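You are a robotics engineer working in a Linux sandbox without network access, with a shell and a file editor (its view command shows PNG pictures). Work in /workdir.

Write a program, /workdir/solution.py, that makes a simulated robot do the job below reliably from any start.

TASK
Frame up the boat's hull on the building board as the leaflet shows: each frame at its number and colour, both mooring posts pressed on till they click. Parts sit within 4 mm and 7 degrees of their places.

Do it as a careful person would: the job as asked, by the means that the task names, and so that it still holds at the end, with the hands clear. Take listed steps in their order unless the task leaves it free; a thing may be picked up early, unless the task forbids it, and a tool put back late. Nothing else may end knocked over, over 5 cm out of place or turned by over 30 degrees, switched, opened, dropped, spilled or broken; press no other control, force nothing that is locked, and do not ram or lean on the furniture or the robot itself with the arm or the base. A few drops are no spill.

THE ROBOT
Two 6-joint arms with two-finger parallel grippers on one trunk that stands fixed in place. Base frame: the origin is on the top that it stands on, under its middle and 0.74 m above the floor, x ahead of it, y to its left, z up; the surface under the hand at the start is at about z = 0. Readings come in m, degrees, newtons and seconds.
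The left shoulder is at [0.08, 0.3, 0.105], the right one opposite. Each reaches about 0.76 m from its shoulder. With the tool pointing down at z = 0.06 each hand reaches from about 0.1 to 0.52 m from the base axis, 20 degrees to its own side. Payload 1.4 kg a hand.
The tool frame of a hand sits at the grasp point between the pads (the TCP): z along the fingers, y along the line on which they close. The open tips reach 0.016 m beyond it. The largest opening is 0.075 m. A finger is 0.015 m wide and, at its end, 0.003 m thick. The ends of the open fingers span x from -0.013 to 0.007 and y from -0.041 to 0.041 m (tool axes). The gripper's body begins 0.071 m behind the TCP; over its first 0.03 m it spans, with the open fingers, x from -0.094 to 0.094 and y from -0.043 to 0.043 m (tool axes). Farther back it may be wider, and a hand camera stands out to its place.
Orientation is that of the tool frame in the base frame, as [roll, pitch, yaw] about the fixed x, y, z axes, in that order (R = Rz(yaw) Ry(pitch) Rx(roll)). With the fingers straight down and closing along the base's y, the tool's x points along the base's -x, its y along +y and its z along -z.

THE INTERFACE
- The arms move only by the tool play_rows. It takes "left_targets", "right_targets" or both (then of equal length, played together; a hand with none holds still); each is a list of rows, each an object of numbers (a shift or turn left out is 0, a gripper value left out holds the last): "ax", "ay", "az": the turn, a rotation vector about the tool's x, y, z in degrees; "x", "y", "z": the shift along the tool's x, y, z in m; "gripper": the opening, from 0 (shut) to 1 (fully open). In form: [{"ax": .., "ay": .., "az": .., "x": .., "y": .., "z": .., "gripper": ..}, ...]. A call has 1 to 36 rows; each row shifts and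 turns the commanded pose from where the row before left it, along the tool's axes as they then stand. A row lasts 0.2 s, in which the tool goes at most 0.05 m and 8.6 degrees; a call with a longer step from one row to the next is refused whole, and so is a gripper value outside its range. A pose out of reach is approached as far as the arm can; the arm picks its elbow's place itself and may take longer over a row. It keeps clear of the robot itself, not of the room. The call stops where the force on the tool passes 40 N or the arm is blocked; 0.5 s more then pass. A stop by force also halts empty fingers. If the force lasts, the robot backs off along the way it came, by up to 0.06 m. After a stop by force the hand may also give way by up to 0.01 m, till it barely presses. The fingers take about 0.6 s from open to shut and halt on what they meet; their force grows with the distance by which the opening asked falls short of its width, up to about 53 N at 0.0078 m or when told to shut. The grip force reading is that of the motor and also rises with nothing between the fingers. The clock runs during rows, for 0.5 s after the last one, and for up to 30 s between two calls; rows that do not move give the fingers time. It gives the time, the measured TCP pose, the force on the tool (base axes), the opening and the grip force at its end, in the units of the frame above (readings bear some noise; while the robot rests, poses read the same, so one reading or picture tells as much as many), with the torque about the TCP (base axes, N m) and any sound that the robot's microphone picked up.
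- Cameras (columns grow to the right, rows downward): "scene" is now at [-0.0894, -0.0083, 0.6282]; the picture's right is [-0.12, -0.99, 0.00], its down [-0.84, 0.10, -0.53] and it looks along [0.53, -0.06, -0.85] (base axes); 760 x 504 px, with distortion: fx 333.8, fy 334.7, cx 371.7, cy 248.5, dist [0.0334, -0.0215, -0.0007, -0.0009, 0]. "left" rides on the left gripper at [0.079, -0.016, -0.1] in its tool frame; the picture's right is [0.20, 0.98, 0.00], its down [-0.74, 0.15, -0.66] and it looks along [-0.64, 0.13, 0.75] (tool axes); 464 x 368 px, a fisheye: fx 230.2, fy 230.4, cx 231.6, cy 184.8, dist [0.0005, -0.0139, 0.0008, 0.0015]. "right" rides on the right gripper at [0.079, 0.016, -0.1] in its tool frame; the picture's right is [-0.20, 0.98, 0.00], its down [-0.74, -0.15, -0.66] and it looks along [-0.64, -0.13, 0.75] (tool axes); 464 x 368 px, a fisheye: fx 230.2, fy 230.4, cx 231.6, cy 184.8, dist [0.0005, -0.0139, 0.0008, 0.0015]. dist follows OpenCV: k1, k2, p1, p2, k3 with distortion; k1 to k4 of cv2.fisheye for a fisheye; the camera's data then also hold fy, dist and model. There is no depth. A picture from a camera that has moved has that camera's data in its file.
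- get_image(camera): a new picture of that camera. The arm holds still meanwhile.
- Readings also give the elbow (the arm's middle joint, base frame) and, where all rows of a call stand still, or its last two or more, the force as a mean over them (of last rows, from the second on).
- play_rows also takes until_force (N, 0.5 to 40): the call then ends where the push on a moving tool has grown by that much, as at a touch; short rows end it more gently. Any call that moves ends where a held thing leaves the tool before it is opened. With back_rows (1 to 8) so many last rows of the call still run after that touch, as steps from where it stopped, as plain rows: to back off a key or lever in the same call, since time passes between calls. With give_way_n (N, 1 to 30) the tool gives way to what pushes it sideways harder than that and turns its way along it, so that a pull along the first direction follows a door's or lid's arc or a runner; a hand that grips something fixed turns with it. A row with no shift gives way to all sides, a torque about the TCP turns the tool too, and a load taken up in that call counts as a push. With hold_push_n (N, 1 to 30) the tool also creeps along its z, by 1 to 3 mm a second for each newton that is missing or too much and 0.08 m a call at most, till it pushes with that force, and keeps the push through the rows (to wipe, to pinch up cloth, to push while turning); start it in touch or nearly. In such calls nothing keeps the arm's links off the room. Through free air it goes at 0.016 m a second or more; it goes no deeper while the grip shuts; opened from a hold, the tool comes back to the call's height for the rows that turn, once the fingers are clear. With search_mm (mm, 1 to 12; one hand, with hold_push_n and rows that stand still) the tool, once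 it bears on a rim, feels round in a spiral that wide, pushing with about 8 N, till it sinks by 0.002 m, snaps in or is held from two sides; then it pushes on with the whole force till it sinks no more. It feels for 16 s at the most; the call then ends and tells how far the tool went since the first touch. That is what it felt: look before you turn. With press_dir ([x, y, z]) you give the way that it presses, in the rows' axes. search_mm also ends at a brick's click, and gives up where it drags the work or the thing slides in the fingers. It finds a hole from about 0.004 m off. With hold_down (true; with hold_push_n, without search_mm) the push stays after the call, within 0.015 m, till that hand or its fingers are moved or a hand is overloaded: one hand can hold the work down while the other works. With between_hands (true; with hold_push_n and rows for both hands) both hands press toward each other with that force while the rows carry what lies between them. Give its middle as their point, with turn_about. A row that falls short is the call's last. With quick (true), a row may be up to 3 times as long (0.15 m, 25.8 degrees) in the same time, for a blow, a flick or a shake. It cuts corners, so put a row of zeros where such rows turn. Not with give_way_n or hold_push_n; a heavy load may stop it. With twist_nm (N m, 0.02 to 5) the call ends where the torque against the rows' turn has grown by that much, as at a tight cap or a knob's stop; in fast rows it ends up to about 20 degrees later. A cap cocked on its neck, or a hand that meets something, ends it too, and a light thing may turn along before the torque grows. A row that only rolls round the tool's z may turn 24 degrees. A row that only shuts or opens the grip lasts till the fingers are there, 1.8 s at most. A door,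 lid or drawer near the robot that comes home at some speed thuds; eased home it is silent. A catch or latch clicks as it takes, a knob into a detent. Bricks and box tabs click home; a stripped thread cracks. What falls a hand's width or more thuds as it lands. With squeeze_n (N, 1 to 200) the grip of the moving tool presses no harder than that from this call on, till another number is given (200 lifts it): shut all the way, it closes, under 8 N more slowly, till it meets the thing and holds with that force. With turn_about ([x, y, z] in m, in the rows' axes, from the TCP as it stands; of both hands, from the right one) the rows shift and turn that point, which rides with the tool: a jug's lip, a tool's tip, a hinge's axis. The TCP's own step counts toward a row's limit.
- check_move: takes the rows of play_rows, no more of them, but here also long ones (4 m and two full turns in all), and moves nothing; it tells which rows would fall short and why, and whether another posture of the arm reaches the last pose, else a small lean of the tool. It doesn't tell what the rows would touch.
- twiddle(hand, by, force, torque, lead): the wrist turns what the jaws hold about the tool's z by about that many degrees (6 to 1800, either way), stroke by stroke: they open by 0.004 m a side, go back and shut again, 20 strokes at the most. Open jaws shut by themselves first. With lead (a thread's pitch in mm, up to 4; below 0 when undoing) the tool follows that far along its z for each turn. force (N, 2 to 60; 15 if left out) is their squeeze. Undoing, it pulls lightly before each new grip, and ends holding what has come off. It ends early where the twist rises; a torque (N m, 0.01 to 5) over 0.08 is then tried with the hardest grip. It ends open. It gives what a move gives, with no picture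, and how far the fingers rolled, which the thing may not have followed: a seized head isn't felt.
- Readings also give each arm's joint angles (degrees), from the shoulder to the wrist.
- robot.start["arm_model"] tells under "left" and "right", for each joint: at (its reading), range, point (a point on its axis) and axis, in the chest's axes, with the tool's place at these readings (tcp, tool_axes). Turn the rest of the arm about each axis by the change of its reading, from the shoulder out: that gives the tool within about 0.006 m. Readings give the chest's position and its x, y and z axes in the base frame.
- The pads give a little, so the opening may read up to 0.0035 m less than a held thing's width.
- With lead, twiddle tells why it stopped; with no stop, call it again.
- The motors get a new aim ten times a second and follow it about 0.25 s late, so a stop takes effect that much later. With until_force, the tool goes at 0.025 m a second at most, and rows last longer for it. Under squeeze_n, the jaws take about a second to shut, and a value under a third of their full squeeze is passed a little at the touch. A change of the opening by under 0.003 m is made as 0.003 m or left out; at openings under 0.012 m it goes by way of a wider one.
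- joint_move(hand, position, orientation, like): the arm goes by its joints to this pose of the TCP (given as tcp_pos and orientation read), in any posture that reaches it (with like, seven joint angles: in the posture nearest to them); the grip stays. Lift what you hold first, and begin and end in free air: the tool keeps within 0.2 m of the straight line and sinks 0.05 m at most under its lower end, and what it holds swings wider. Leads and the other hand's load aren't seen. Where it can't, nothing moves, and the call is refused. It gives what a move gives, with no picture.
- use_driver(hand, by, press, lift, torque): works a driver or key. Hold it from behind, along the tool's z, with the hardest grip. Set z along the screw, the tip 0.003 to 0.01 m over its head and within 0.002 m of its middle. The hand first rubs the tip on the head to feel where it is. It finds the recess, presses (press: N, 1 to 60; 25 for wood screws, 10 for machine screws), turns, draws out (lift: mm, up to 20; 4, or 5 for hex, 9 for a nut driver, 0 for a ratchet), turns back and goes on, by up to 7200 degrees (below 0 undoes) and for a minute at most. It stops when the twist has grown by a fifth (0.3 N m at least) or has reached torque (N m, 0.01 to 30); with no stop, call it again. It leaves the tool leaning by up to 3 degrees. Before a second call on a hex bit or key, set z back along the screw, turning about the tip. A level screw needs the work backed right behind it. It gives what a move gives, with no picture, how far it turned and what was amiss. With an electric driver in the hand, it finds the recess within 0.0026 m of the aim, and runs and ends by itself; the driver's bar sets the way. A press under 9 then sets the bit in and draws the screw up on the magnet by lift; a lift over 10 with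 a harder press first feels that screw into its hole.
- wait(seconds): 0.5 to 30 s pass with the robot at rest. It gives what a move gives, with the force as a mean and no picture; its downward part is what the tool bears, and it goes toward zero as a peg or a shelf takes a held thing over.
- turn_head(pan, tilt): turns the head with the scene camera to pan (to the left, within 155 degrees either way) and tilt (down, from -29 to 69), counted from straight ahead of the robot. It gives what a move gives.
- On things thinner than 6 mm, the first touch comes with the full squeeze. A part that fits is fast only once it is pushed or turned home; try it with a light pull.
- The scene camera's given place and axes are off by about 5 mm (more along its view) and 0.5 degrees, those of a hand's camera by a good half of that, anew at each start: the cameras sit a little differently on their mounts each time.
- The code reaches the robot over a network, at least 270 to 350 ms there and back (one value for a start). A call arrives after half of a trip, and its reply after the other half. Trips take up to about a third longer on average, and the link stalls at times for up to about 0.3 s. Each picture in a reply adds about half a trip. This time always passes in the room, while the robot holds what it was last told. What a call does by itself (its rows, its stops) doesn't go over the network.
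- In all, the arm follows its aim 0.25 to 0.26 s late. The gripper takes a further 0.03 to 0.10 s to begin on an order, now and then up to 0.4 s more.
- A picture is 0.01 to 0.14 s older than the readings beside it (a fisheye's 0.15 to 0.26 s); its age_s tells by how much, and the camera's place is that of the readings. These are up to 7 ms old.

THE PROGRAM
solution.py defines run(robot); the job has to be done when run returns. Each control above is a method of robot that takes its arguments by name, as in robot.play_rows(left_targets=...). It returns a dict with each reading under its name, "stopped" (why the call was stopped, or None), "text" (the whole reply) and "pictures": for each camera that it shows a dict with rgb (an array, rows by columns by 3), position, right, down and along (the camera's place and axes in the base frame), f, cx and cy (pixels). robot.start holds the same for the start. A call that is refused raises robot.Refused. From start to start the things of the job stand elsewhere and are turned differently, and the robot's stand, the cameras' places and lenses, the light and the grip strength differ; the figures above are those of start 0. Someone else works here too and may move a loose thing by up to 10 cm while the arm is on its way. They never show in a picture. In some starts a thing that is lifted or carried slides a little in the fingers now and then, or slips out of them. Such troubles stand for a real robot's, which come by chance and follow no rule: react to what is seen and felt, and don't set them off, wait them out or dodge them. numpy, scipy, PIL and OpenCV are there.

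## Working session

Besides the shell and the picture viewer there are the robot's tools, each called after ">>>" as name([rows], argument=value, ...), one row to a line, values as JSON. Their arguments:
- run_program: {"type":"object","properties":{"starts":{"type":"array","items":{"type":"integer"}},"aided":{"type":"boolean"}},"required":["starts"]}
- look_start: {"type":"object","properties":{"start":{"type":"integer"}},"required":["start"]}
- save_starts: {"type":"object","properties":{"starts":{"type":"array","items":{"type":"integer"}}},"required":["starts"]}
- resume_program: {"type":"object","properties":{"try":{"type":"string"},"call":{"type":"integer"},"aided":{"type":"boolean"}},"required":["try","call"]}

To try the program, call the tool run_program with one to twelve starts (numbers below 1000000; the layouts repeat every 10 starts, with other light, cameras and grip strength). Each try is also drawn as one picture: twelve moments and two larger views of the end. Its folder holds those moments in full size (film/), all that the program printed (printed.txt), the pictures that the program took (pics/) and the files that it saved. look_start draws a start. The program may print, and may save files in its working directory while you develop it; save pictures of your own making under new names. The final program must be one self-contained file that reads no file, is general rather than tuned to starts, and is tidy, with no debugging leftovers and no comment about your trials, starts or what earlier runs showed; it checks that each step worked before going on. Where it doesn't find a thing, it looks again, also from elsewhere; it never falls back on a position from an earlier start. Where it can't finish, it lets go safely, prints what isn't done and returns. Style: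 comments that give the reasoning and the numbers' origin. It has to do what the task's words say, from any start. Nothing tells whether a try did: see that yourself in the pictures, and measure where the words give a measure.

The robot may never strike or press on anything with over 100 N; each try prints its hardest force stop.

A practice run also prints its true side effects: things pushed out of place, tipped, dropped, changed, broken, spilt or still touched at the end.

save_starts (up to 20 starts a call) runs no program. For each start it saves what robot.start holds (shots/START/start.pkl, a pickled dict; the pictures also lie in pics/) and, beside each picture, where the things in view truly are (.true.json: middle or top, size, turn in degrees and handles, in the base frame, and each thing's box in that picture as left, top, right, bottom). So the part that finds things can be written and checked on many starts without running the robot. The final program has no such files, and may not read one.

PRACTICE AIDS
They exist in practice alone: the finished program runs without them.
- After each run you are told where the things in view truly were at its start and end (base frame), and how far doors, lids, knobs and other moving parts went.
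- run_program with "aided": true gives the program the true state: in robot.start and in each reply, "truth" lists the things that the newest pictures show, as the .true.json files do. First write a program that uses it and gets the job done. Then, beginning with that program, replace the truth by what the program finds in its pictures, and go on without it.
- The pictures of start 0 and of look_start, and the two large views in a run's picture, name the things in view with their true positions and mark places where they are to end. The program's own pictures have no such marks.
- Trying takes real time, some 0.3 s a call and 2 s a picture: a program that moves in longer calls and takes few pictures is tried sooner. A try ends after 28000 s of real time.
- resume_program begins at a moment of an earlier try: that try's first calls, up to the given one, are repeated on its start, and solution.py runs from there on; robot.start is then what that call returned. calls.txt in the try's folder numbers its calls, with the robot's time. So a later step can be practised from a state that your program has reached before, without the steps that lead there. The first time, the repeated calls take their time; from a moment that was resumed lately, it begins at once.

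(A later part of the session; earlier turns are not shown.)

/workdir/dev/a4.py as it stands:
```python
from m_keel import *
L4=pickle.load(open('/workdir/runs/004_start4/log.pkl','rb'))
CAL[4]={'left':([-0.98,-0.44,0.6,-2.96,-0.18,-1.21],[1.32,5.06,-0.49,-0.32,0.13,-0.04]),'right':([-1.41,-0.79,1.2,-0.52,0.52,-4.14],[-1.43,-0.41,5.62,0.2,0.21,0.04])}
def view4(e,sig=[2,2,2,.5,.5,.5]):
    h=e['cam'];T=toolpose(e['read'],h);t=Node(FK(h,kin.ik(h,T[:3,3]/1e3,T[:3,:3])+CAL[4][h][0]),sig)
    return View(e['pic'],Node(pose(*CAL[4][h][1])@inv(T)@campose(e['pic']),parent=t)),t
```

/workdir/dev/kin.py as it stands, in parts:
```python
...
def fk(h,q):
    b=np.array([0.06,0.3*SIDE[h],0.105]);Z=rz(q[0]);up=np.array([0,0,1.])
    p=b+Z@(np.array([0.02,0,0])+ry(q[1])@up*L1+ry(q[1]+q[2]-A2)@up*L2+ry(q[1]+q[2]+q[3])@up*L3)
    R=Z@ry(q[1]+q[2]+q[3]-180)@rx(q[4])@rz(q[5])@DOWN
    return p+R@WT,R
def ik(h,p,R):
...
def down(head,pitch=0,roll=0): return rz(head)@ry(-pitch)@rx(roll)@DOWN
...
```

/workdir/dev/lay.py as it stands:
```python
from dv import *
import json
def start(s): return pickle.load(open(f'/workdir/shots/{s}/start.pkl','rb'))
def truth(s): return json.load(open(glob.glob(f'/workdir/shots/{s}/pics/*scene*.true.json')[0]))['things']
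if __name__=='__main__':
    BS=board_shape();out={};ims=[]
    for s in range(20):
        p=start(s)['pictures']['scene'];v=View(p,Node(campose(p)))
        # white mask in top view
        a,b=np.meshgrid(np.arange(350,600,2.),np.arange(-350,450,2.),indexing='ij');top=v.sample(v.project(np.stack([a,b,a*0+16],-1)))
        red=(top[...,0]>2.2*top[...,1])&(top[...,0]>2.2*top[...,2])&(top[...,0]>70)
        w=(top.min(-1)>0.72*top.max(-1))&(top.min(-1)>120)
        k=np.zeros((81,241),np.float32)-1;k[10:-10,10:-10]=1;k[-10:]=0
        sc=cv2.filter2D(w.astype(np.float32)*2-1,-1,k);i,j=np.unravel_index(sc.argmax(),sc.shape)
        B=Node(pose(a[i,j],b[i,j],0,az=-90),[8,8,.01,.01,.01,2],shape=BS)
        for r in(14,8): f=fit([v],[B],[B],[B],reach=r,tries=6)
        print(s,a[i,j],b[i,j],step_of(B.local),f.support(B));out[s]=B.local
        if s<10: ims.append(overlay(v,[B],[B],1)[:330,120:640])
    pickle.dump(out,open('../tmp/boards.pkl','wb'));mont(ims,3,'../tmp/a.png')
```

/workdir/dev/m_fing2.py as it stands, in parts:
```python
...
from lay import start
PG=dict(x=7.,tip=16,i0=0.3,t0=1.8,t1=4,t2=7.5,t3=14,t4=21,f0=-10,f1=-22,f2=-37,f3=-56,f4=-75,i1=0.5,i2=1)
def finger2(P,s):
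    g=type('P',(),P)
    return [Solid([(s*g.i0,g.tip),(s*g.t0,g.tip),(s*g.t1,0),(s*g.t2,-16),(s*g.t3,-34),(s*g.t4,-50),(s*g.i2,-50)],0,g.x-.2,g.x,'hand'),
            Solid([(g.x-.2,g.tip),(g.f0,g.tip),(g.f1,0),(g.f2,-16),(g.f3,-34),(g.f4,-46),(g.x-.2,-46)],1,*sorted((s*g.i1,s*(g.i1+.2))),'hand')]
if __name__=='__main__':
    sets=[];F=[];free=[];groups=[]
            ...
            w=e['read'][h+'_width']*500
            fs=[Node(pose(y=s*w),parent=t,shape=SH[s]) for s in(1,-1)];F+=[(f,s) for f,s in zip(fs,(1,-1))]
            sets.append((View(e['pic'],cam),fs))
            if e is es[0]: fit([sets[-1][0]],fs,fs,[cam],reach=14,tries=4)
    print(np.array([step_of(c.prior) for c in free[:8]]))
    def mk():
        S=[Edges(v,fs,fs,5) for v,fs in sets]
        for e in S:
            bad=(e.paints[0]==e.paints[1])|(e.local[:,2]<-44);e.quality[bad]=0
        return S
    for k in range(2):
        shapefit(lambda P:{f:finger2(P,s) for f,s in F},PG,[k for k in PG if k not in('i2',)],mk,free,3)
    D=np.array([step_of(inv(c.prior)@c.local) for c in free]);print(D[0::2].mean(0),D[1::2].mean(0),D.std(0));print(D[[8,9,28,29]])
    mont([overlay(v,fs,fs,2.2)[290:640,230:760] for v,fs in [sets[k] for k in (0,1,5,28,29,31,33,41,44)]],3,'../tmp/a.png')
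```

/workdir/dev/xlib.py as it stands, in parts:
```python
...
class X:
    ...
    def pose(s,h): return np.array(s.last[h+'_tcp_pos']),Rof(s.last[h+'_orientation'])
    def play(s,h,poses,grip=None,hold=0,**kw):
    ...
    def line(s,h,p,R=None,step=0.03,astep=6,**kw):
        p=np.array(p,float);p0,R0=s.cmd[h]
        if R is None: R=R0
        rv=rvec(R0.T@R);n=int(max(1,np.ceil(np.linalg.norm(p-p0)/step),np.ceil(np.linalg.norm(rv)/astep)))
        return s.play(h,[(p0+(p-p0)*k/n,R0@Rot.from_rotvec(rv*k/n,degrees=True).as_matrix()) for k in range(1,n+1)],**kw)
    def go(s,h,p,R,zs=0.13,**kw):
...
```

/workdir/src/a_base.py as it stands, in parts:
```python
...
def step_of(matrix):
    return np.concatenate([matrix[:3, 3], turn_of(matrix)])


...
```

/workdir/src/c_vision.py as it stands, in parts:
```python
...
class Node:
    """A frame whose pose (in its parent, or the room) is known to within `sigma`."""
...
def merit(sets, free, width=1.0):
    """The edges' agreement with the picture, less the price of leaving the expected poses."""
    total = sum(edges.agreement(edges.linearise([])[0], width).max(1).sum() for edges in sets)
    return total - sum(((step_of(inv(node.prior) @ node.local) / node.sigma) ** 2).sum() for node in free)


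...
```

View /workdir/tmp/a.png

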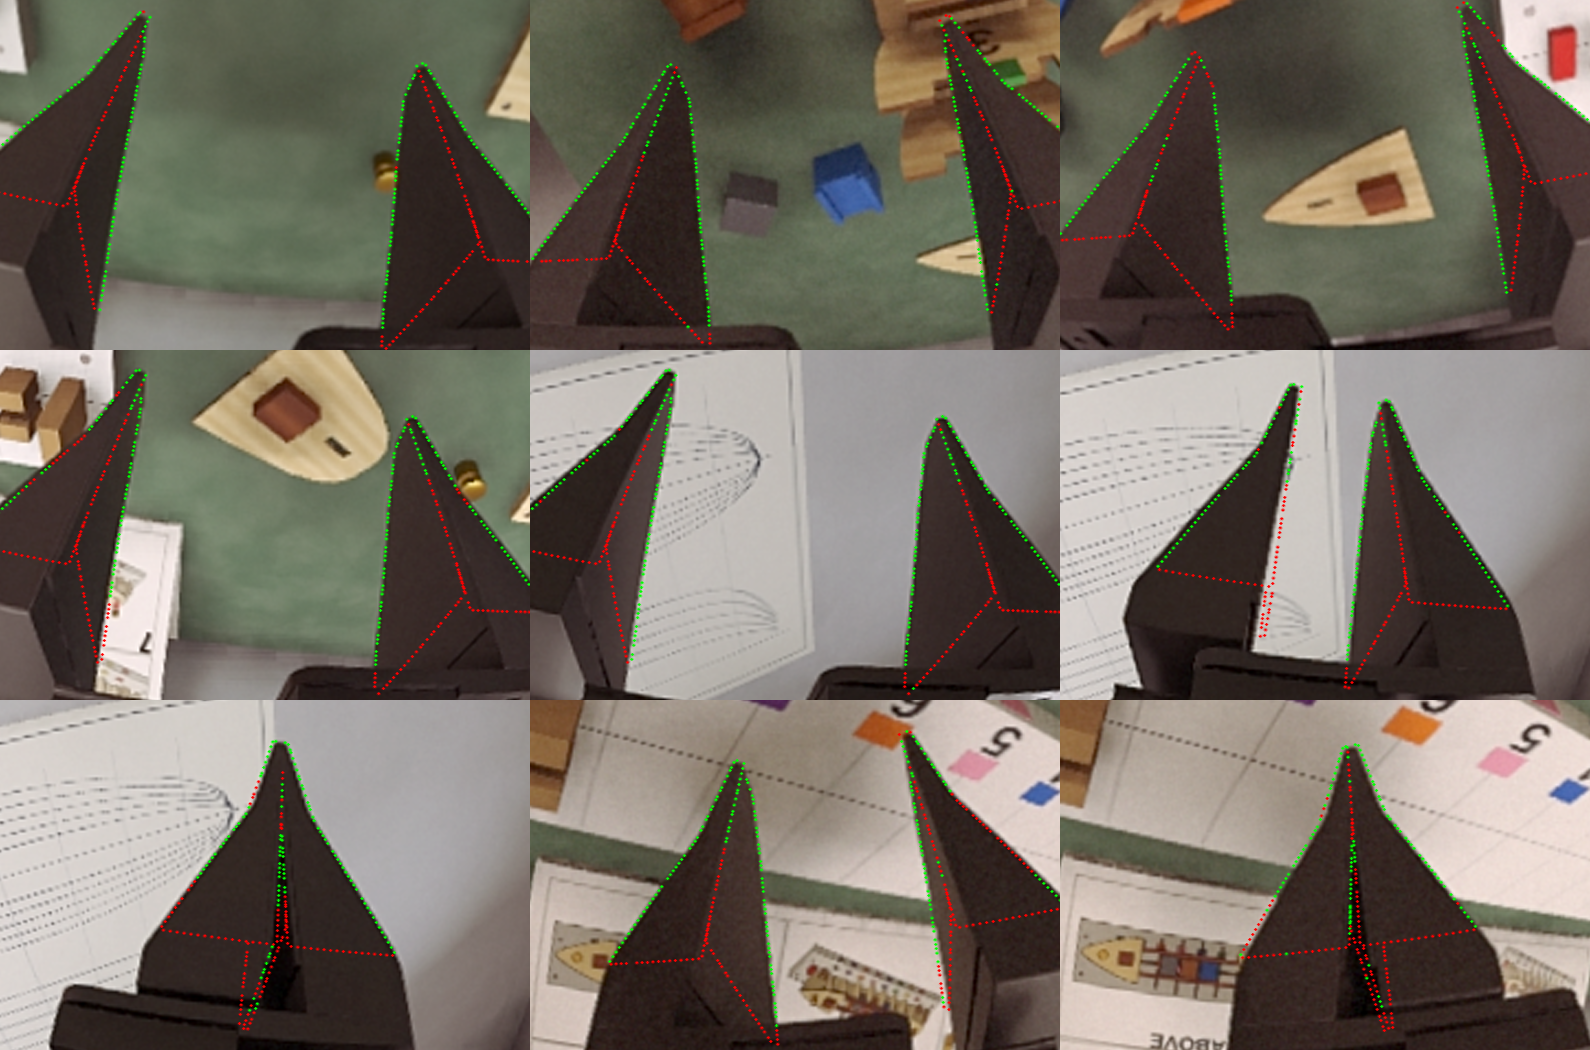

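```bash
cd /workdir/dev; python3 - <<'E'
s=open('m_fing2.py').read()
s=s.replace("if __name__=='__main__':","TILT=float(sys.argv[1]) if len(sys.argv)>1 else 2\nif __name__=='__main__':")
s=s.replace("Node(pose(y=s*w),parent=t","Node(pose(y=s*w,z=16,ax=s*TILT)@pose(z=-16),parent=t")
s=s.replace("t0=1.8,t1=4,t2=7.5,t3=14,t4=21,f0=-10,f1=-22,f2=-37,f3=-56,f4=-75,i1=0.5,i2=1","t0=2.,t1=4,t2=6.5,t3=13.5,t4=19.5,f0=-6,f1=-19,f2=-33,f3=-50,f4=-62,i1=0,i2=0").replace("i0=0.3","i0=0")
s=s.replace("(s*g.i0,g.tip),","(s*g.i1,g.tip),").replace("(s*g.i2,-50)","(s*g.i1,-50)").replace("not in('i2',)","not in('i2','i0','x','tip')")
s=s.replace("    D=np.array","    print('merit',merit(mk(),free,0.7))\n    D=np.array").replace("    print(np.array([step_of(c.prior) for c in free[:8]]))\n","")
open('m_fing2.py','w').write(s)
E
for t in 1 2.5 1.8; do echo tilt $t; python3 m_fing2.py $t | tail -7; done
```

```text
tilt 1
t0=2.43(0.09), t1=4.59(0.06), t2=7.93(0.06), t3=15.28(0.08), t4=21.45(0.11), f0=-5.28(0.24), f1=-20.11(0.18), f2=-31.48(0.17), f3=-44.92(0.18), f4=-49.06(0.53), i1=0.08(0.04)
merit 4035.6148719385337
[ 0.63  0.88  0.73  0.1   0.19 -0.15] [ 0.52 -0.03  1.06  0.17 -0.05  0.18] [1.78 1.77 3.39 0.17 0.17 0.22]
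[[ 4.73 -0.74 -0.3   0.18  0.37 -0.08]
 [-0.24 -2.06  5.52  0.2  -0.07  0.21]
 [ 0.23 -2.8  -1.2  -0.7   0.37  0.1 ]
 [-3.2  -2.23 -0.73  0.09 -0.41  0.08]]
tilt 2.5
t0=2.48(0.08), t1=4.26(0.06), t2=7.33(0.06), t3=14.18(0.07), t4=19.88(0.11), f0=-4.22(0.23), f1=-20.83(0.18), f2=-33.80(0.17), f3=-48.96(0.20), f4=-57.07(0.55), i1=-0.28(0.04)
merit 4284.587124617211
[ 0.87  0.31  1.15  0.04  0.09 -0.04] [ 0.15 -0.57  1.48  0.13  0.09  0.04] [1.79 1.8  3.42 0.21 0.14 0.14]
[[ 4.89 -1.23  0.14  0.15  0.31 -0.01]
 [-0.5  -2.53  5.96  0.22  0.04  0.05]
 [ 0.33 -3.78 -0.74 -0.98  0.32  0.1 ]
 [-3.56 -3.03 -0.31 -0.1  -0.26  0.07]]
tilt 1.8
t0=2.46(0.08), t1=4.48(0.06), t2=7.67(0.06), t3=14.75(0.07), t4=20.69(0.11), f0=-4.61(0.23), f1=-20.38(0.18), f2=-32.59(0.17), f3=-46.91(0.19), f4=-53.06(0.54), i1=-0.11(0.04)
merit 4206.47008350628
[ 0.74  0.51  0.88  0.06  0.14 -0.09] [ 0.39 -0.35  1.2   0.14 -0.01  0.1 ] [1.76 1.81 3.4  0.21 0.16 0.17]
[[ 4.86 -1.   -0.17  0.18  0.34 -0.01]
 [-0.34 -2.31  5.63  0.2  -0.02  0.13]
 [ 0.54 -3.71 -0.98 -0.98  0.25  0.05]
 [-2.86 -2.82 -0.6  -0.05 -0.54  0.1 ]]
```

View /workdir/tmp/a.png

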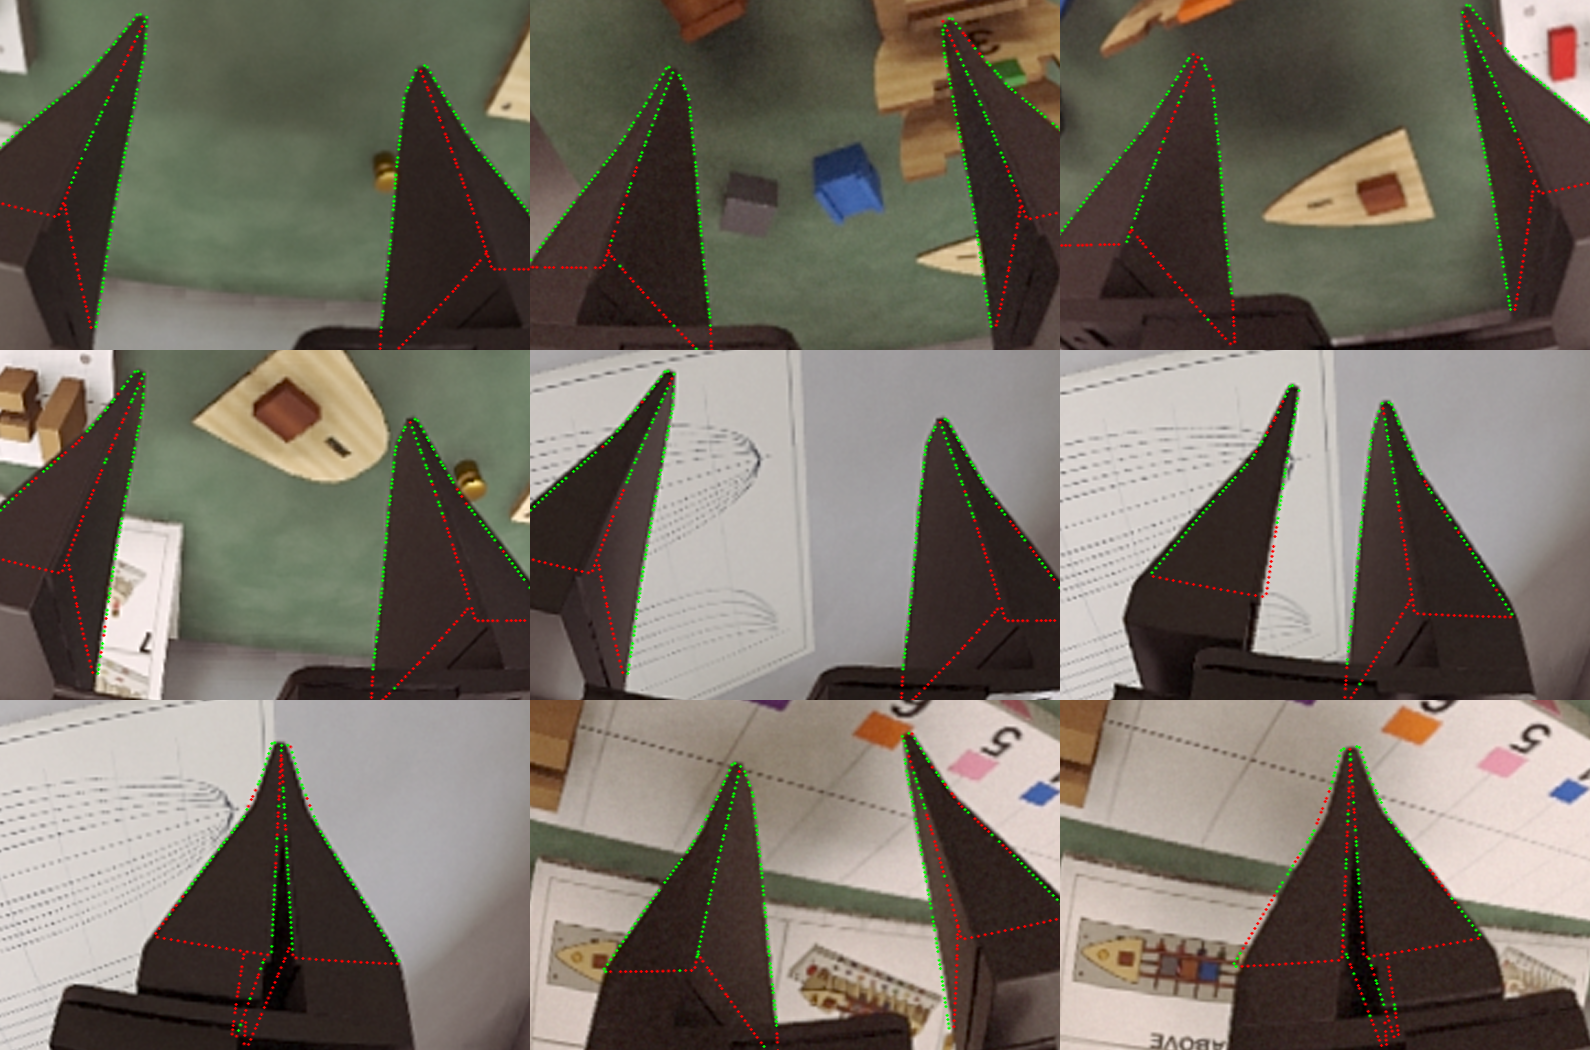

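```bash
cd /workdir/dev; python3 m_fing2.py 3.2 | tail -7 | head -3; cat > e4.py <<'E'
def run(robot):
    import time
    np.set_printoptions(precision=2,suppress=True,linewidth=200)
    x=X(robot);h='right';R=down(0,25);p=np.array([0.47,-0.06,0.10]);D=[]
    x.go(h,p,R,grip=0.0,hold=2)
    def rec(tag):
        pc,Rc=x.cmd[h];pr,Rr=x.pose(h);D.append((tag,ik(h,pc,Rc),ik(h,pr,Rr),pc,pr,x.last[h+'_force'],x.last.get(h+'_mean force'),x.last['time']))
    rec('start');t0=time.time()
    for ax in range(3):
        for s in [1]*5+[-1]*9+[1]*4:
            p=p+np.eye(3)[ax]*s*0.001;x.play(h,[(p,R)]);rec('step%d'%ax)
    print('real per call',(time.time()-t0)/54)
    rng=np.random.default_rng(0)
    for k in range(16):
        p=np.array([0.47,-0.06,0.11])+rng.uniform(-1,1,3)*0.012;q=ik(h,p,R)
        if k%4==0: x.line(h,p,R,hold=2)
        else:
            amps=[[],[1.2,-.9,.65,-.45,.3,-.15,0],[1.0,1.0,-.75,-.75,.55,.55,-.4,-.4,.27,.27,-.15,-.15,0],[1.5,-1.3,1.1,-.95,.8,-.7,.6,-.5,.4,-.3,.2,-.1,0]][k%4]
            x.line(h,p,R);x.play(h,[fk(h,q+a*np.array([.6,.6,1,1.5,1.5,1.5])) for a in amps],hold=1)
        rec('dither%d'%(k%4))
    p=np.array([0.47,-0.06,0.05]);x.line(h,p,R);rec('low')
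    for k in range(15):
        p=p-[0,0,0.0025];x.play(h,[(p,R)],hold=2);rec('press')
        if x.last['stopped'] or x.last[h+'_force'][2]>28: break
    for s in [1]*5+[-1]*8:
        p=p+[0,0.0015*s,0];x.play(h,[(p,R)]);rec('slide')
    x.line(h,[0.47,-0.06,0.12],R)
    t0=time.time();x.last=robot.joint_move(hand=h,position=[0.45,-0.1,0.12],orientation=[180,25,180]);print(time.time()-t0,x.last['text'])
    t0=time.time();x.last=robot.play_rows(right_targets=[dict(x=-0.04,z=0.02)]*10);print(time.time()-t0,x.last['text'])
    t0=time.time();x.last=robot.play_rows(right_targets=[dict(z=-0.001)]*36);print(time.time()-t0,x.last['text'])
    pickle.dump(D,open('d.pkl','wb'))
E
cd ..; (sed '/^if __name__/,$d' dev/kin.py; cat dev/xlib.py dev/e4.py) > solution.py
```

```text
t0=2.46(0.07), t1=4.05(0.06), t2=6.99(0.06), t3=13.63(0.07), t4=19.07(0.11), f0=-3.68(0.23), f1=-21.19(0.18), f2=-34.92(0.17), f3=-51.02(0.21), f4=-61.05(0.57), i1=-0.48(0.03)
merit 4325.667436038668
[0.99 0.09 1.52 0.03 0.05 0.02] [-0.06 -0.83  1.84  0.1   0.17 -0.02] [1.84 1.76 3.44 0.17 0.17 0.14]
```

>>> run_program(starts=[14], aided=true)

```text
start 14: the program crashed; ended at 60 s after 58 calls; force stops 0; side effects: none; picture: runs/007_start14/film.png
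truly, at the start (base frame, m): plywood keel middle [0.274, 0.208, 0.049], turned -90.0 degrees; hull frame middle [0.182, -0.176, 0.04], turned -96.0 degrees; hull frame middle [0.228, -0.181, 0.04], turned -96.0 degrees; hull frame middle [0.274, -0.186, 0.04], turned -96.0 degrees; hull frame middle [0.32, -0.191, 0.04], turned -96.0 degrees; hull frame middle [0.278, -0.333, 0.04], turned -87.0 degrees; hull frame middle [0.324, -0.331, 0.04], turned -87.0 degrees; hull frame middle [0.369, -0.329, 0.04], turned -87.0 degrees; hull frame middle [0.415, -0.326, 0.04], turned -87.0 degrees; motor bed middle [0.3, -0.508, 0.016], turned -77.0 degrees; servo bed middle [0.356, -0.45, 0.016], turned -111.0 degrees; ballast saddle middle [0.515, -0.454, 0.012], turned -84.0 degrees; deck stringer middle [0.195, 0.211, 0.023], turned -90.0 degrees; deck stringer middle [0.235, 0.205, 0.023], turned -90.0 degrees; pointed foredeck middle [0.614, -0.318, 0.008], turned -91.0 degrees; rounded afterdeck middle [0.493, 0.331, 0.008], turned -125.0 degrees
truly, at the end (base frame, m): plywood keel middle [0.274, 0.208, 0.049], turned -90.0 degrees; hull frame middle [0.182, -0.176, 0.04], turned -96.0 degrees; hull frame middle [0.228, -0.181, 0.04], turned -96.0 degrees; hull frame middle [0.274, -0.186, 0.04], turned -96.0 degrees; hull frame middle [0.32, -0.191, 0.04], turned -96.0 degrees; hull frame middle [0.278, -0.333, 0.04], turned -87.0 degrees; hull frame middle [0.369, -0.329, 0.04], turned -87.0 degrees; hull frame middle [0.415, -0.326, 0.04], turned -87.0 degrees; motor bed middle [0.3, -0.508, 0.016], turned -77.0 degrees; servo bed middle [0.356, -0.45, 0.016], turned -111.0 degrees; ballast saddle middle [0.515, -0.454, 0.012], turned -84.0 degrees;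 deck stringer middle [0.195, 0.211, 0.023], turned -90.0 degrees; deck stringer middle [0.235, 0.205, 0.023], turned -90.0 degrees; pointed foredeck middle [0.614, -0.318, 0.008], turned -91.0 degrees; rounded afterdeck middle [0.493, 0.331, 0.008], turned -125.0 degrees; mooring post middle [0.509, 0.439, 0.011], turned 179.0 degrees
] err mm [-1.1 -0.3 -0.1] deg [-0.   0.3  0.2] stop None t 46.7 F [0.9, 1.1, 1.0] w 0.0 40.2 []
go right [ 0.47 -0.06  0.1 ] err mm [-2.2 -1.  -0.8] deg [-0.1  0.6  0.2] stop None t 47.7 F [2.3, 1.1, 0.6] w 0.0 41.0 []
go right [ 0.47 -0.06  0.1 ] err mm [-1.8 -0.9 -0.1] deg [-0.1  0.5  0.2] stop None t 48.7 F [0.3, -0.4, 0.1] w 0.0 40.5 []
go right [ 0.47 -0.06  0.1 ] err mm [-1.4 -1.   0.3] deg [-0.1  0.5  0.2] stop None t 49.7 F [1.9, 1.2, 1.5] w 0.0 41.6 []
go right [ 0.47 -0.06  0.1 ] err mm [-1.3 -0.5  1.2] deg [-0.   0.4  0.2] stop None t 50.7 F [1.2, 0.3, 0.5] w 0.0 41.0 []
go right [ 0.47 -0.06  0.1 ] err mm [-1.5 -0.2  0.8] deg [-0.   0.4  0.2] stop None t 51.7 F [0.9, 1.2, 0.5] w 0.0 40.8 []
go right [ 0.47 -0.06  0.1 ] err mm [-1.2 -0.3  1. ] deg [-0.   0.4  0.2] stop None t 52.7 F [-0.1, 0.5, 0.1] w 0.0 40.1 []
go right [ 0.47 -0.06  0.1 ] err mm [-1.  -0.6  0.1] deg [-0.   0.4  0.2] stop None t 53.7 F [-1.1, -0.3, 0.4] w 0.0 40.6 []
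go right [ 0.47 -0.06  0.1 ] err mm [-1.  -0.6 -0.9] deg [-0.   0.4  0.2] stop None t 54.7 F [-0.3, 0.6, 0.1] w 0.0 40.5 []
go right [ 0.47 -0.06  0.1 ] err mm [0.5 0.9 0.8] deg [0.3 0.  0.2] stop None t 55.7 F [-3.5, -3.0, -1.4] w 0.0 40.8 []
go right [ 0.47 -0.06  0.1 ] err mm [ 0.6  1.  -0.1] deg [ 0.3 -0.1  0.2] stop None t 56.7 F [-3.8, -2.4, 0.0] w 0.0 40.6 []
real per call 0.9134706832744457
go right [ 0.47 -0.07  0.1 ] err mm [-0.2  0.9  0.6] deg [ 0.2 -0.  -0.4] stop None t 58.1 F [1.4, 0.9, 1.6] w 0.0 40.9 []
go right [ 0.46 -0.05  0.12] err mm [ 3.8  3.6 -4.4] deg [ 0.5 -0.3  0.9] stop None t 59.1 F [0.6, 0.5, -0.7] w 0.0 40.9 []
Traceback (most recent call last):
  File "solution.py", line 110, in run
    x.line(h,p,R);x.play(h,[fk(h,q+a*np.array([.6,.6,1,1.5,1.5,1.5])) for a in amps],hold=1)
                  ~~~~~~^^^^^^^^^^^^^^^^^^^^^^^^^^^^^^^^^^^^^^^^^^^^^^^^^^^^^^^^^^^^^^^^^^^^
  File "solution.py", line 52, in play
    s.last=s.r.play_rows(**{h+'_targets':rows[i:i+36]},**kw)
           ~~~~~~~~~~~~~^^^^^^^^^^^^^^^^^^^^^^^^^^^^^^^^^^^^
Refused: row 2 steps farther than a row can; nothing moved
```

```bash
cd /workdir; sed 's/go right.*err mm//; s/stop None//' runs/007_start14/printed.txt | cut -c1-75 | head -58
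python3 - <<'E'
s=open('/workdir/dev/e4.py').read()
s=s.replace("np.array([.6,.6,1,1.5,1.5,1.5])","np.array([.35,.3,.4,.7,.7,.7])").replace("for s in [1]*5+[-1]*9+[1]*4","for s in [1]*3+[-1]*5+[1]*2")
open('/workdir/dev/e4.py','w').write(s)
E
(sed '/^if __name__/,$d' dev/kin.py; cat dev/xlib.py dev/e4.py) > solution.py
```

```text
 [-3.1  0.   0.1] deg [-0.   0.5  0.7]  t 2.9 F [-4.3, -2.5, -2.1] w 0.0 41
 [-1.8  0.4  1.1] deg [0.2 0.2 0.6]  t 3.9 F [-3.3, -3.1, -0.8] w 0.0 40.1 
 [-1.7  0.5  0.7] deg [0.2 0.2 0.5]  t 4.9 F [-3.3, -2.1, -1.5] w 0.0 41.0 
 [-1.5  0.5  0.5] deg [0.2 0.1 0.4]  t 5.9 F [-4.3, -2.2, -1.0] w 0.0 40.9 
 [-0.6  1.9  0.6] deg [ 0.4 -0.1  0.5]  t 6.9 F [-2.9, -3.3, -1.6] w 0.0 40
 [-0.3  2.4  1.3] deg [ 0.5 -0.3  0.5]  t 7.9 F [-3.3, -2.4, -1.3] w 0.0 41
 [1.1 2.2 1.5] deg [ 0.5 -0.3  0.4]  t 8.9 F [1.5, 1.1, 0.7] w 0.0 41.0 []
 [ 0.6  1.2 -0.7] deg [0.2 0.1 0.4]  t 9.9 F [2.5, 2.0, 0.5] w 0.0 40.6 []
 [ 0.2  1.3 -1.8] deg [0.1 0.3 0.4]  t 10.9 F [3.8, 2.4, 0.4] w 0.0 41.0 []
 [ 0.1  0.9 -2.8] deg [-0.   0.5  0.5]  t 11.9 F [3.4, 3.5, 1.4] w 0.0 40.6
 [ 0.3  0.5 -2.2] deg [-0.   0.5  0.5]  t 12.9 F [4.4, 2.8, 1.5] w 0.0 40.5
 [-0.6  1.1 -2.4] deg [-0.1  0.6  0.7]  t 13.9 F [3.5, 1.8, 1.5] w 0.0 40.7
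 [-1.6 -0.3 -3.1] deg [-0.3  0.8  0.6]  t 14.9 F [4.5, 2.6, 0.8] w 0.0 40.7
 [-1.1  0.8 -2.6] deg [-0.2  0.8  0.6]  t 15.9 F [5.0, 2.6, 0.9] w 0.0 40.5
 [-1.1  0.2 -2.6] deg [-0.3  0.8  0.6]  t 16.9 F [3.9, 2.8, -0.3] w 0.0 40.
 [-2.3  0.1 -2.8] deg [-0.3  0.8  0.6]  t 17.9 F [-0.4, -0.5, -0.6] w 0.0 4
 [-2.7  0.3 -1.6] deg [-0.2  0.7  0.6]  t 18.9 F [-1.1, -2.1, -1.1] w 0.0 4
 [-2.2  0.2 -0.5] deg [-0.   0.5  0.5]  t 19.9 F [-1.8, -2.3, -1.9] w 0.0 4
 [-2.4  0.   0.1] deg [-0.   0.4  0.4]  t 20.8 F [-4.2, -1.9, -0.6] w 0.0 4
 [-2.   0.5  1. ] deg [0.2 0.2 0.5]  t 21.8 F [-3.3, -2.6, -0.5] w 0.0 40.8
 [-1.1  0.1  1. ] deg [0.2 0.1 0.5]  t 22.8 F [-3.7, -2.8, -0.3] w 0.0 41.1
 [-1.3 -0.  -0.1] deg [0.2 0.2 0.6]  t 23.8 F [-3.9, -3.3, -1.0] w 0.0 40.9
 [-1.1  0.1 -0.3] deg [0.2 0.2 0.7]  t 24.8 F [-3.9, -2.8, -2.3] w 0.0 40.3
 [0.7 0.3 0.8] deg [ 0.4 -0.1  0.6]  t 25.8 F [-3.9, -1.6, -1.0] w 0.0 40.8
 [0.9 0.9 0.9] deg [ 0.4 -0.1  0.6]  t 26.8 F [-1.1, -1.0, -0.6] w 0.0 40.4
 [0.2 1.6 0.2] deg [0.3 0.  0.5]  t 27.8 F [1.8, 0.7, 1.8] w 0.0 41.1 []
 [ 0.3  1.2 -0.6] deg [0.2 0.1 0.5]  t 28.8 F [2.4, 1.2, 0.5] w 0.0 41.0 []
 [-0.8  1.2 -1.8] deg [-0.   0.4  0.4]  t 29.8 F [3.9, 2.2, 1.3] w 0.0 40.6
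 [-0.9  0.8 -2.4] deg [-0.   0.5  0.3]  t 30.8 F [3.1, 3.1, 0.5] w 0.0 40.9
 [-0.8  1.1 -2.1] deg [-0.   0.5  0.2]  t 31.8 F [3.6, 3.0, 1.2] w 0.0 40.3
 [-1.6 -0.6 -2.6] deg [-0.2  0.7  0. ]  t 32.8 F [3.9, 2.7, 0.8] w 0.0 41.1
 [-1.7  0.3 -2.6] deg [-0.2  0.7  0. ]  t 33.8 F [3.6, 2.5, 1.6] w 0.0 40.7
 [-2.   0.3 -3.8] deg [-0.2  0.8 -0.1]  t 34.8 F [4.0, 3.3, 0.8] w 0.0 40.9
 [-2.2 -0.3 -3.7] deg [-0.2  0.7  0. ]  t 35.8 F [1.3, 1.5, -0.8] w 0.0 41.
 [-2.1 -1.2 -3.2] deg [-0.2  0.7  0. ]  t 36.8 F [1.6, 1.3, -1.1] w 0.0 40.
 [-0.5 -0.3 -0.9] deg [0.1 0.3 0. ]  t 37.8 F [-1.5, -1.8, -1.2] w 0.0 41.0
 [-0.7 -0.9 -1. ] deg [0.1 0.3 0.1]  t 38.8 F [-0.5, -1.2, -0.9] w 0.0 41.0
 [0.3 0.5 0.2] deg [0.3 0.  0.1]  t 39.8 F [-2.3, -2.4, -0.7] w 0.0 40.4 []
 [2.  1.5 1.3] deg [ 0.5 -0.4  0.1]  t 40.8 F [-3.8, -1.4, -0.5] w 0.0 40.8
 [2.  1.2 0.4] deg [ 0.5 -0.3  0.1]  t 41.8 F [-3.4, -2.4, -0.7] w 0.0 40.8
 [1.6 1.3 0.9] deg [ 0.5 -0.4  0.2]  t 42.7 F [-2.3, -0.9, 0.0] w 0.0 41.1 
 [1.4 0.8 0.4] deg [ 0.5 -0.3  0.2]  t 43.7 F [-3.8, -1.7, -2.0] w 0.0 40.7
 [1.1 1.  1.3] deg [ 0.4 -0.2  0.2]  t 44.7 F [-2.4, -2.0, -0.1] w 0.0 41.0
 [0.8 1.2 2.3] deg [ 0.4 -0.2  0.2]  t 45.7 F [0.9, 0.8, 0.0] w 0.0 41.4 []
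 [-1.1 -0.3 -0.1] deg [-0.   0.3  0.2]  t 46.7 F [0.9, 1.1, 1.0] w 0.0 40.2
 [-2.2 -1.  -0.8] deg [-0.1  0.6  0.2]  t 47.7 F [2.3, 1.1, 0.6] w 0.0 41.0
 [-1.8 -0.9 -0.1] deg [-0.1  0.5  0.2]  t 48.7 F [0.3, -0.4, 0.1] w 0.0 40.
 [-1.4 -1.   0.3] deg [-0.1  0.5  0.2]  t 49.7 F [1.9, 1.2, 1.5] w 0.0 41.6
 [-1.3 -0.5  1.2] deg [-0.   0.4  0.2]  t 50.7 F [1.2, 0.3, 0.5] w 0.0 41.0
 [-1.5 -0.2  0.8] deg [-0.   0.4  0.2]  t 51.7 F [0.9, 1.2, 0.5] w 0.0 40.8
 [-1.2 -0.3  1. ] deg [-0.   0.4  0.2]  t 52.7 F [-0.1, 0.5, 0.1] w 0.0 40.
 [-1.  -0.6  0.1] deg [-0.   0.4  0.2]  t 53.7 F [-1.1, -0.3, 0.4] w 0.0 40
 [-1.  -0.6 -0.9] deg [-0.   0.4  0.2]  t 54.7 F [-0.3, 0.6, 0.1] w 0.0 40.
 [0.5 0.9 0.8] deg [0.3 0.  0.2]  t 55.7 F [-3.5, -3.0, -1.4] w 0.0 40.8 []
 [ 0.6  1.  -0.1] deg [ 0.3 -0.1  0.2]  t 56.7 F [-3.8, -2.4, 0.0] w 0.0 40
real per call 0.9134706832744457
 [-0.2  0.9  0.6] deg [ 0.2 -0.  -0.4]  t 58.1 F [1.4, 0.9, 1.6] w 0.0 40.9
 [ 3.8  3.6 -4.4] deg [ 0.5 -0.3  0.9]  t 59.1 F [0.6, 0.5, -0.7] w 0.0 40.
```

>>> run_program(starts=[14,23], aided=true)

```text
start 14: the program ran to its end; ended at 135 s after 90 calls; force stops 3, the hardest at 48 N; side effects: none; picture: runs/008_start14/film.png
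truly, at the start (base frame, m): plywood keel middle [0.274, 0.208, 0.049], turned -90.0 degrees; hull frame middle [0.182, -0.176, 0.04], turned -96.0 degrees; hull frame middle [0.228, -0.181, 0.04], turned -96.0 degrees; hull frame middle [0.274, -0.186, 0.04], turned -96.0 degrees; hull frame middle [0.32, -0.191, 0.04], turned -96.0 degrees; hull frame middle [0.278, -0.333, 0.04], turned -87.0 degrees; hull frame middle [0.324, -0.331, 0.04], turned -87.0 degrees; hull frame middle [0.369, -0.329, 0.04], turned -87.0 degrees; hull frame middle [0.415, -0.326, 0.04], turned -87.0 degrees; motor bed middle [0.3, -0.508, 0.016], turned -77.0 degrees; servo bed middle [0.356, -0.45, 0.016], turned -111.0 degrees; ballast saddle middle [0.515, -0.454, 0.012], turned -84.0 degrees; deck stringer middle [0.195, 0.211, 0.023], turned -90.0 degrees; deck stringer middle [0.235, 0.205, 0.023], turned -90.0 degrees; pointed foredeck middle [0.614, -0.318, 0.008], turned -91.0 degrees; rounded afterdeck middle [0.493, 0.331, 0.008], turned -125.0 degrees
truly, at the end (base frame, m): plywood keel middle [0.274, 0.208, 0.049], turned -90.0 degrees; hull frame middle [0.182, -0.176, 0.04], turned -96.0 degrees; hull frame middle [0.228, -0.181, 0.04], turned -96.0 degrees; hull frame middle [0.274, -0.186, 0.04], turned -96.0 degrees; hull frame middle [0.32, -0.191, 0.04], turned -96.0 degrees; hull frame middle [0.278, -0.333, 0.04], turned -87.0 degrees; hull frame middle [0.324, -0.331, 0.04], turned -87.0 degrees; hull frame middle [0.369, -0.329, 0.04], turned -87.0 degrees; hull frame middle [0.415, -0.326, 0.04], turned -87.0 degrees; motor bed middle [0.3, -0.508, 0.016], turned -77.0 degrees; servo bed middle [0.356, -0.45, 0.016], turned -111.0 degrees; ballast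 saddle middle [0.515, -0.454, 0.012], turned -84.0 degrees; deck stringer middle [0.195, 0.211, 0.023], turned -90.0 degrees; deck stringer middle [0.235, 0.205, 0.023], turned -90.0 degrees; pointed foredeck middle [0.614, -0.318, 0.008], turned -91.0 degrees; rounded afterdeck middle [0.493, 0.331, 0.008], turned -125.0 degrees
_force: [0.1, 0.0, 0.0]
left_wrist_torque: [0.02, 0.0, 0.0]
left_width: 0.075
left_gripper_force: 0.0
left_joint angles: [0.3, 24.8, 0.0, 73.1, 81.7, 89.6, 0.6]
left_elbow: [0.1911, 0.299, 0.3451]
right_tcp_pos: [0.4474, -0.102, 0.1175]
right_orientation: [-179.1, 23.9, 179.6]
right_force: [1.8, 2.5, 0.6]
right_wrist_torque: [-0.06, -0.01, -0.01]
right_width: 0.0
right_gripper_force: 0.1
right_joint angles: [29.1, 25.6, 0.0, 75.1, 58.6, 102.3, 27.5]
right_elbow: [0.1769, -0.2347, 0.343]
chest position: [-0.0001, 0.0001, 0.1048]
chest axes: [[1.0, 0.0, 0.0], [0.0, 1.0, 0.0], [0.0, 0.0, 1.0]]
head pan, tilt: [-1.7, 47.9]
stops so far: 3, the hardest at 48 N
1.7198021411895752 time: 126.7
left_tcp_pos: [0.3989, 0.2965, 0.1298]
left_orientation: [-179.6, 0.4, -179.7]
left_force: [-0.4, 0.5, -0.4]
left_wrist_torque: [0.02, 0.01, 0.0]
left_width: 0.075
left_gripper_force: 0.0
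left_joint angles: [0.3, 24.8, 0.0, 73.1, 81.7, 89.6, 0.6]
left_elbow: [0.1911, 0.299, 0.3451]
right_tcp_pos: [0.5546, -0.0976, 0.1191]
right_orientation: [179.6, 26.4, 179.1]
right_force: [-1.6, -0.6, -0.2]
right_wrist_torque: [0.02, -0.02, -0.03]
right_width: 0.0
right_gripper_force: 0.0
right_joint angles: [23.7, 60.1, 0.0, 15.8, 79.7, 100.3, 22.3]
right_elbow: [0.2879, -0.2, 0.2371]
right hand out of reach, approached as far as the arm can: row 3 (row 3: the arm can't take that pose from this posture; short by 0.033 m and 0.0 degrees)
right joints allow a turn about the tool's z of: [10.0, 0.0]
chest position: [-0.0001, 0.0001, 0.1048]
chest axes: [[1.0, 0.0, 0.0], [0.0, 1.0, 0.0], [0.0, 0.0, 1.0]]
head pan, tilt: [-1.7, 47.9]
stops so far: 3, the hardest at 48 N
6.555883407592773 time: 134.7
left_tcp_pos: [0.3989, 0.2964, 0.1297]
left_orientation: [-179.6, 0.3, -179.7]
left_force: [0.7, -0.1, 0.3]
left_wrist_torque: [-0.02, 0.0, 0.0]
left_width: 0.075
left_gripper_force: 0.1
left_joint angles: [0.3, 24.8, 0.0, 73.1, 81.7, 89.6, 0.6]
left_elbow: [0.1911, 0.299, 0.3451]
right_tcp_pos: [0.5371, -0.102, 0.1438]
right_orientation: [179.8, 25.7, 179.7]
right_force: [2.7, 0.1, -0.8]
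right_wrist_torque: [-0.03, -0.07, 0.01]
right_width: 0.0
right_gripper_force: 0.1
right_joint angles: [24.0, 57.7, 0.0, 13.9, 84.7, 100.1, 22.1]
right_elbow: [0.282, -0.2011, 0.2459]
right joints allow a turn about the tool's z of: [90.0, 0.0]
chest position: [-0.0001, 0.0001, 0.1048]
chest axes: [[1.0, 0.0, 0.0], [0.0, 1.0, 0.0], [0.0, 0.0, 1.0]]
head pan, tilt: [-1.7, 47.9]
stops so far: 3, the hardest at 48 N

start 23: the program ran to its end; ended at 136 s after 89 calls; force stops 0; side effects: none; picture: runs/008_start23/film.png
truly, at the start (base frame, m): plywood keel middle [0.339, 0.197, 0.049], turned -89.0 degrees; hull frame middle [0.235, -0.214, 0.04], turned -84.0 degrees; hull frame middle [0.281, -0.209, 0.04], turned -84.0 degrees; hull frame middle [0.327, -0.204, 0.04], turned -84.0 degrees; hull frame middle [0.373, -0.2, 0.04], turned -84.0 degrees; hull frame middle [0.206, -0.336, 0.04], turned -98.0 degrees; hull frame middle [0.252, -0.342, 0.04], turned -98.0 degrees; hull frame middle [0.297, -0.349, 0.04], turned -98.0 degrees; hull frame middle [0.343, -0.355, 0.04], turned -98.0 degrees; motor bed middle [0.355, -0.493, 0.016], turned -119.0 degrees; servo bed middle [0.44, -0.413, 0.016], turned -89.0 degrees; ballast saddle middle [0.435, -0.476, 0.012], turned -124.0 degrees; deck stringer middle [0.259, 0.2, 0.023], turned -89.0 degrees; deck stringer middle [0.3, 0.194, 0.023], turned -89.0 degrees; pointed foredeck middle [0.578, -0.338, 0.008], turned -122.0 degrees; rounded afterdeck middle [0.519, 0.304, 0.008], turned -74.0 degrees
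truly, at the end (base frame, m): plywood keel middle [0.339, 0.197, 0.049], turned -89.0 degrees; hull frame middle [0.235, -0.214, 0.04], turned -84.0 degrees; hull frame middle [0.281, -0.209, 0.04], turned -84.0 degrees; hull frame middle [0.327, -0.204, 0.04], turned -84.0 degrees; hull frame middle [0.373, -0.2, 0.04], turned -84.0 degrees; hull frame middle [0.206, -0.336, 0.04], turned -98.0 degrees; hull frame middle [0.252, -0.342, 0.04], turned -98.0 degrees; hull frame middle [0.297, -0.349, 0.04], turned -98.0 degrees; hull frame middle [0.343, -0.355, 0.04], turned -98.0 degrees; motor bed middle [0.355, -0.493, 0.016], turned -119.0 degrees; servo bed middle [0.44, -0.413, 0.016], turned -89.0 degrees; ballast saddle middle [0.435, -0.476, 0.012], turned -124.0 degrees; deck stringer middle [0.259, 0.2, 0.023], turned -89.0 degrees; deck stringer middle [0.3, 0.194, 0.023], turned -89.0 degrees; pointed foredeck middle [0.578, -0.338, 0.008], turned -122.0 degrees; rounded afterdeck middle [0.519, 0.304, 0.008], turned -74.0 degrees
6019287 time: 126.8
left_tcp_pos: [0.3996, 0.2969, 0.1228]
left_orientation: [-179.5, 0.6, -179.5]
left_force: [-0.1, 0.6, -0.2]
left_wrist_torque: [0.0, -0.02, -0.02]
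left_width: 0.0751
left_gripper_force: 0.1
left_joint angles: [0.2, 24.6, 0.0, 75.0, 79.8, 89.5, 0.7]
left_elbow: [0.1901, 0.3001, 0.3448]
right_tcp_pos: [0.448, -0.1022, 0.118]
right_orientation: [-179.2, 24.3, 179.6]
right_force: [2.3, 2.5, 0.4]
right_wrist_torque: [0.0, 0.01, -0.07]
right_width: 0.0
right_gripper_force: 35.5
right_joint angles: [29.1, 25.5, 0.0, 75.3, 58.2, 102.4, 27.4]
right_elbow: [0.1769, -0.2349, 0.343]
chest position: [-0.0, -0.0002, 0.105]
chest axes: [[1.0, 0.0, 0.0], [0.0, 1.0, 0.0], [0.0, 0.0, 1.0]]
head pan, tilt: [-3.4, 52.8]
1.0137200355529785 time: 128.2
left_tcp_pos: [0.3996, 0.2968, 0.1228]
left_orientation: [-179.5, 0.6, -179.5]
left_force: [0.1, -0.5, 0.0]
left_wrist_torque: [-0.05, 0.01, 0.0]
left_width: 0.0751
left_gripper_force: 0.1
left_joint angles: [0.2, 24.6, 0.0, 75.0, 79.8, 89.5, 0.7]
left_elbow: [0.1901, 0.3001, 0.3448]
right_tcp_pos: [0.5545, -0.0976, 0.1212]
right_orientation: [179.4, 26.7, 179.2]
right_force: [-1.5, 0.0, 0.7]
right_wrist_torque: [0.02, -0.08, -0.05]
right_width: 0.0
right_gripper_force: 35.1
right_joint angles: [23.7, 58.3, 0.0, 18.9, 78.0, 100.2, 22.0]
right_elbow: [0.2841, -0.2022, 0.2442]
right hand out of reach, approached as far as the arm can: row 3 (row 3: the arm can't take that pose from this posture; short by 0.037 m and 0.0 degrees)
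right joints allow a turn about the tool's z of: [90.0, 0.0]
chest position: [-0.0, -0.0002, 0.105]
chest axes: [[1.0, 0.0, 0.0], [0.0, 1.0, 0.0], [0.0, 0.0, 1.0]]
head pan, tilt: [-3.4, 52.8]
5.013618230819702 time: 136.2
left_tcp_pos: [0.3996, 0.2968, 0.1228]
left_orientation: [-179.5, 0.6, -179.5]
left_force: [0.5, 1.1, 0.0]
left_wrist_torque: [-0.03, 0.0, -0.01]
left_width: 0.0751
left_gripper_force: 0.1
left_joint angles: [0.2, 24.6, 0.0, 75.0, 79.8, 89.5, 0.7]
left_elbow: [0.1901, 0.3001, 0.3448]
right_tcp_pos: [0.5331, -0.1005, 0.1436]
right_orientation: [-179.8, 25.1, -179.7]
right_force: [1.4, 0.2, -1.2]
right_wrist_torque: [-0.02, -0.03, -0.01]
right_width: 0.0
right_gripper_force: 35.4
right_joint angles: [24.3, 56.9, 0.0, 15.4, 84.6, 100.1, 22.0]
right_elbow: [0.2799, -0.2012, 0.2489]
right joints allow a turn about the tool's z of: [90.0, 0.0]
chest position: [-0.0, -0.0002, 0.105]
chest axes: [[1.0, 0.0, 0.0], [0.0, 1.0, 0.0], [0.0, 0.0, 1.0]]
head pan, tilt: [-3.4, 52.8]
```

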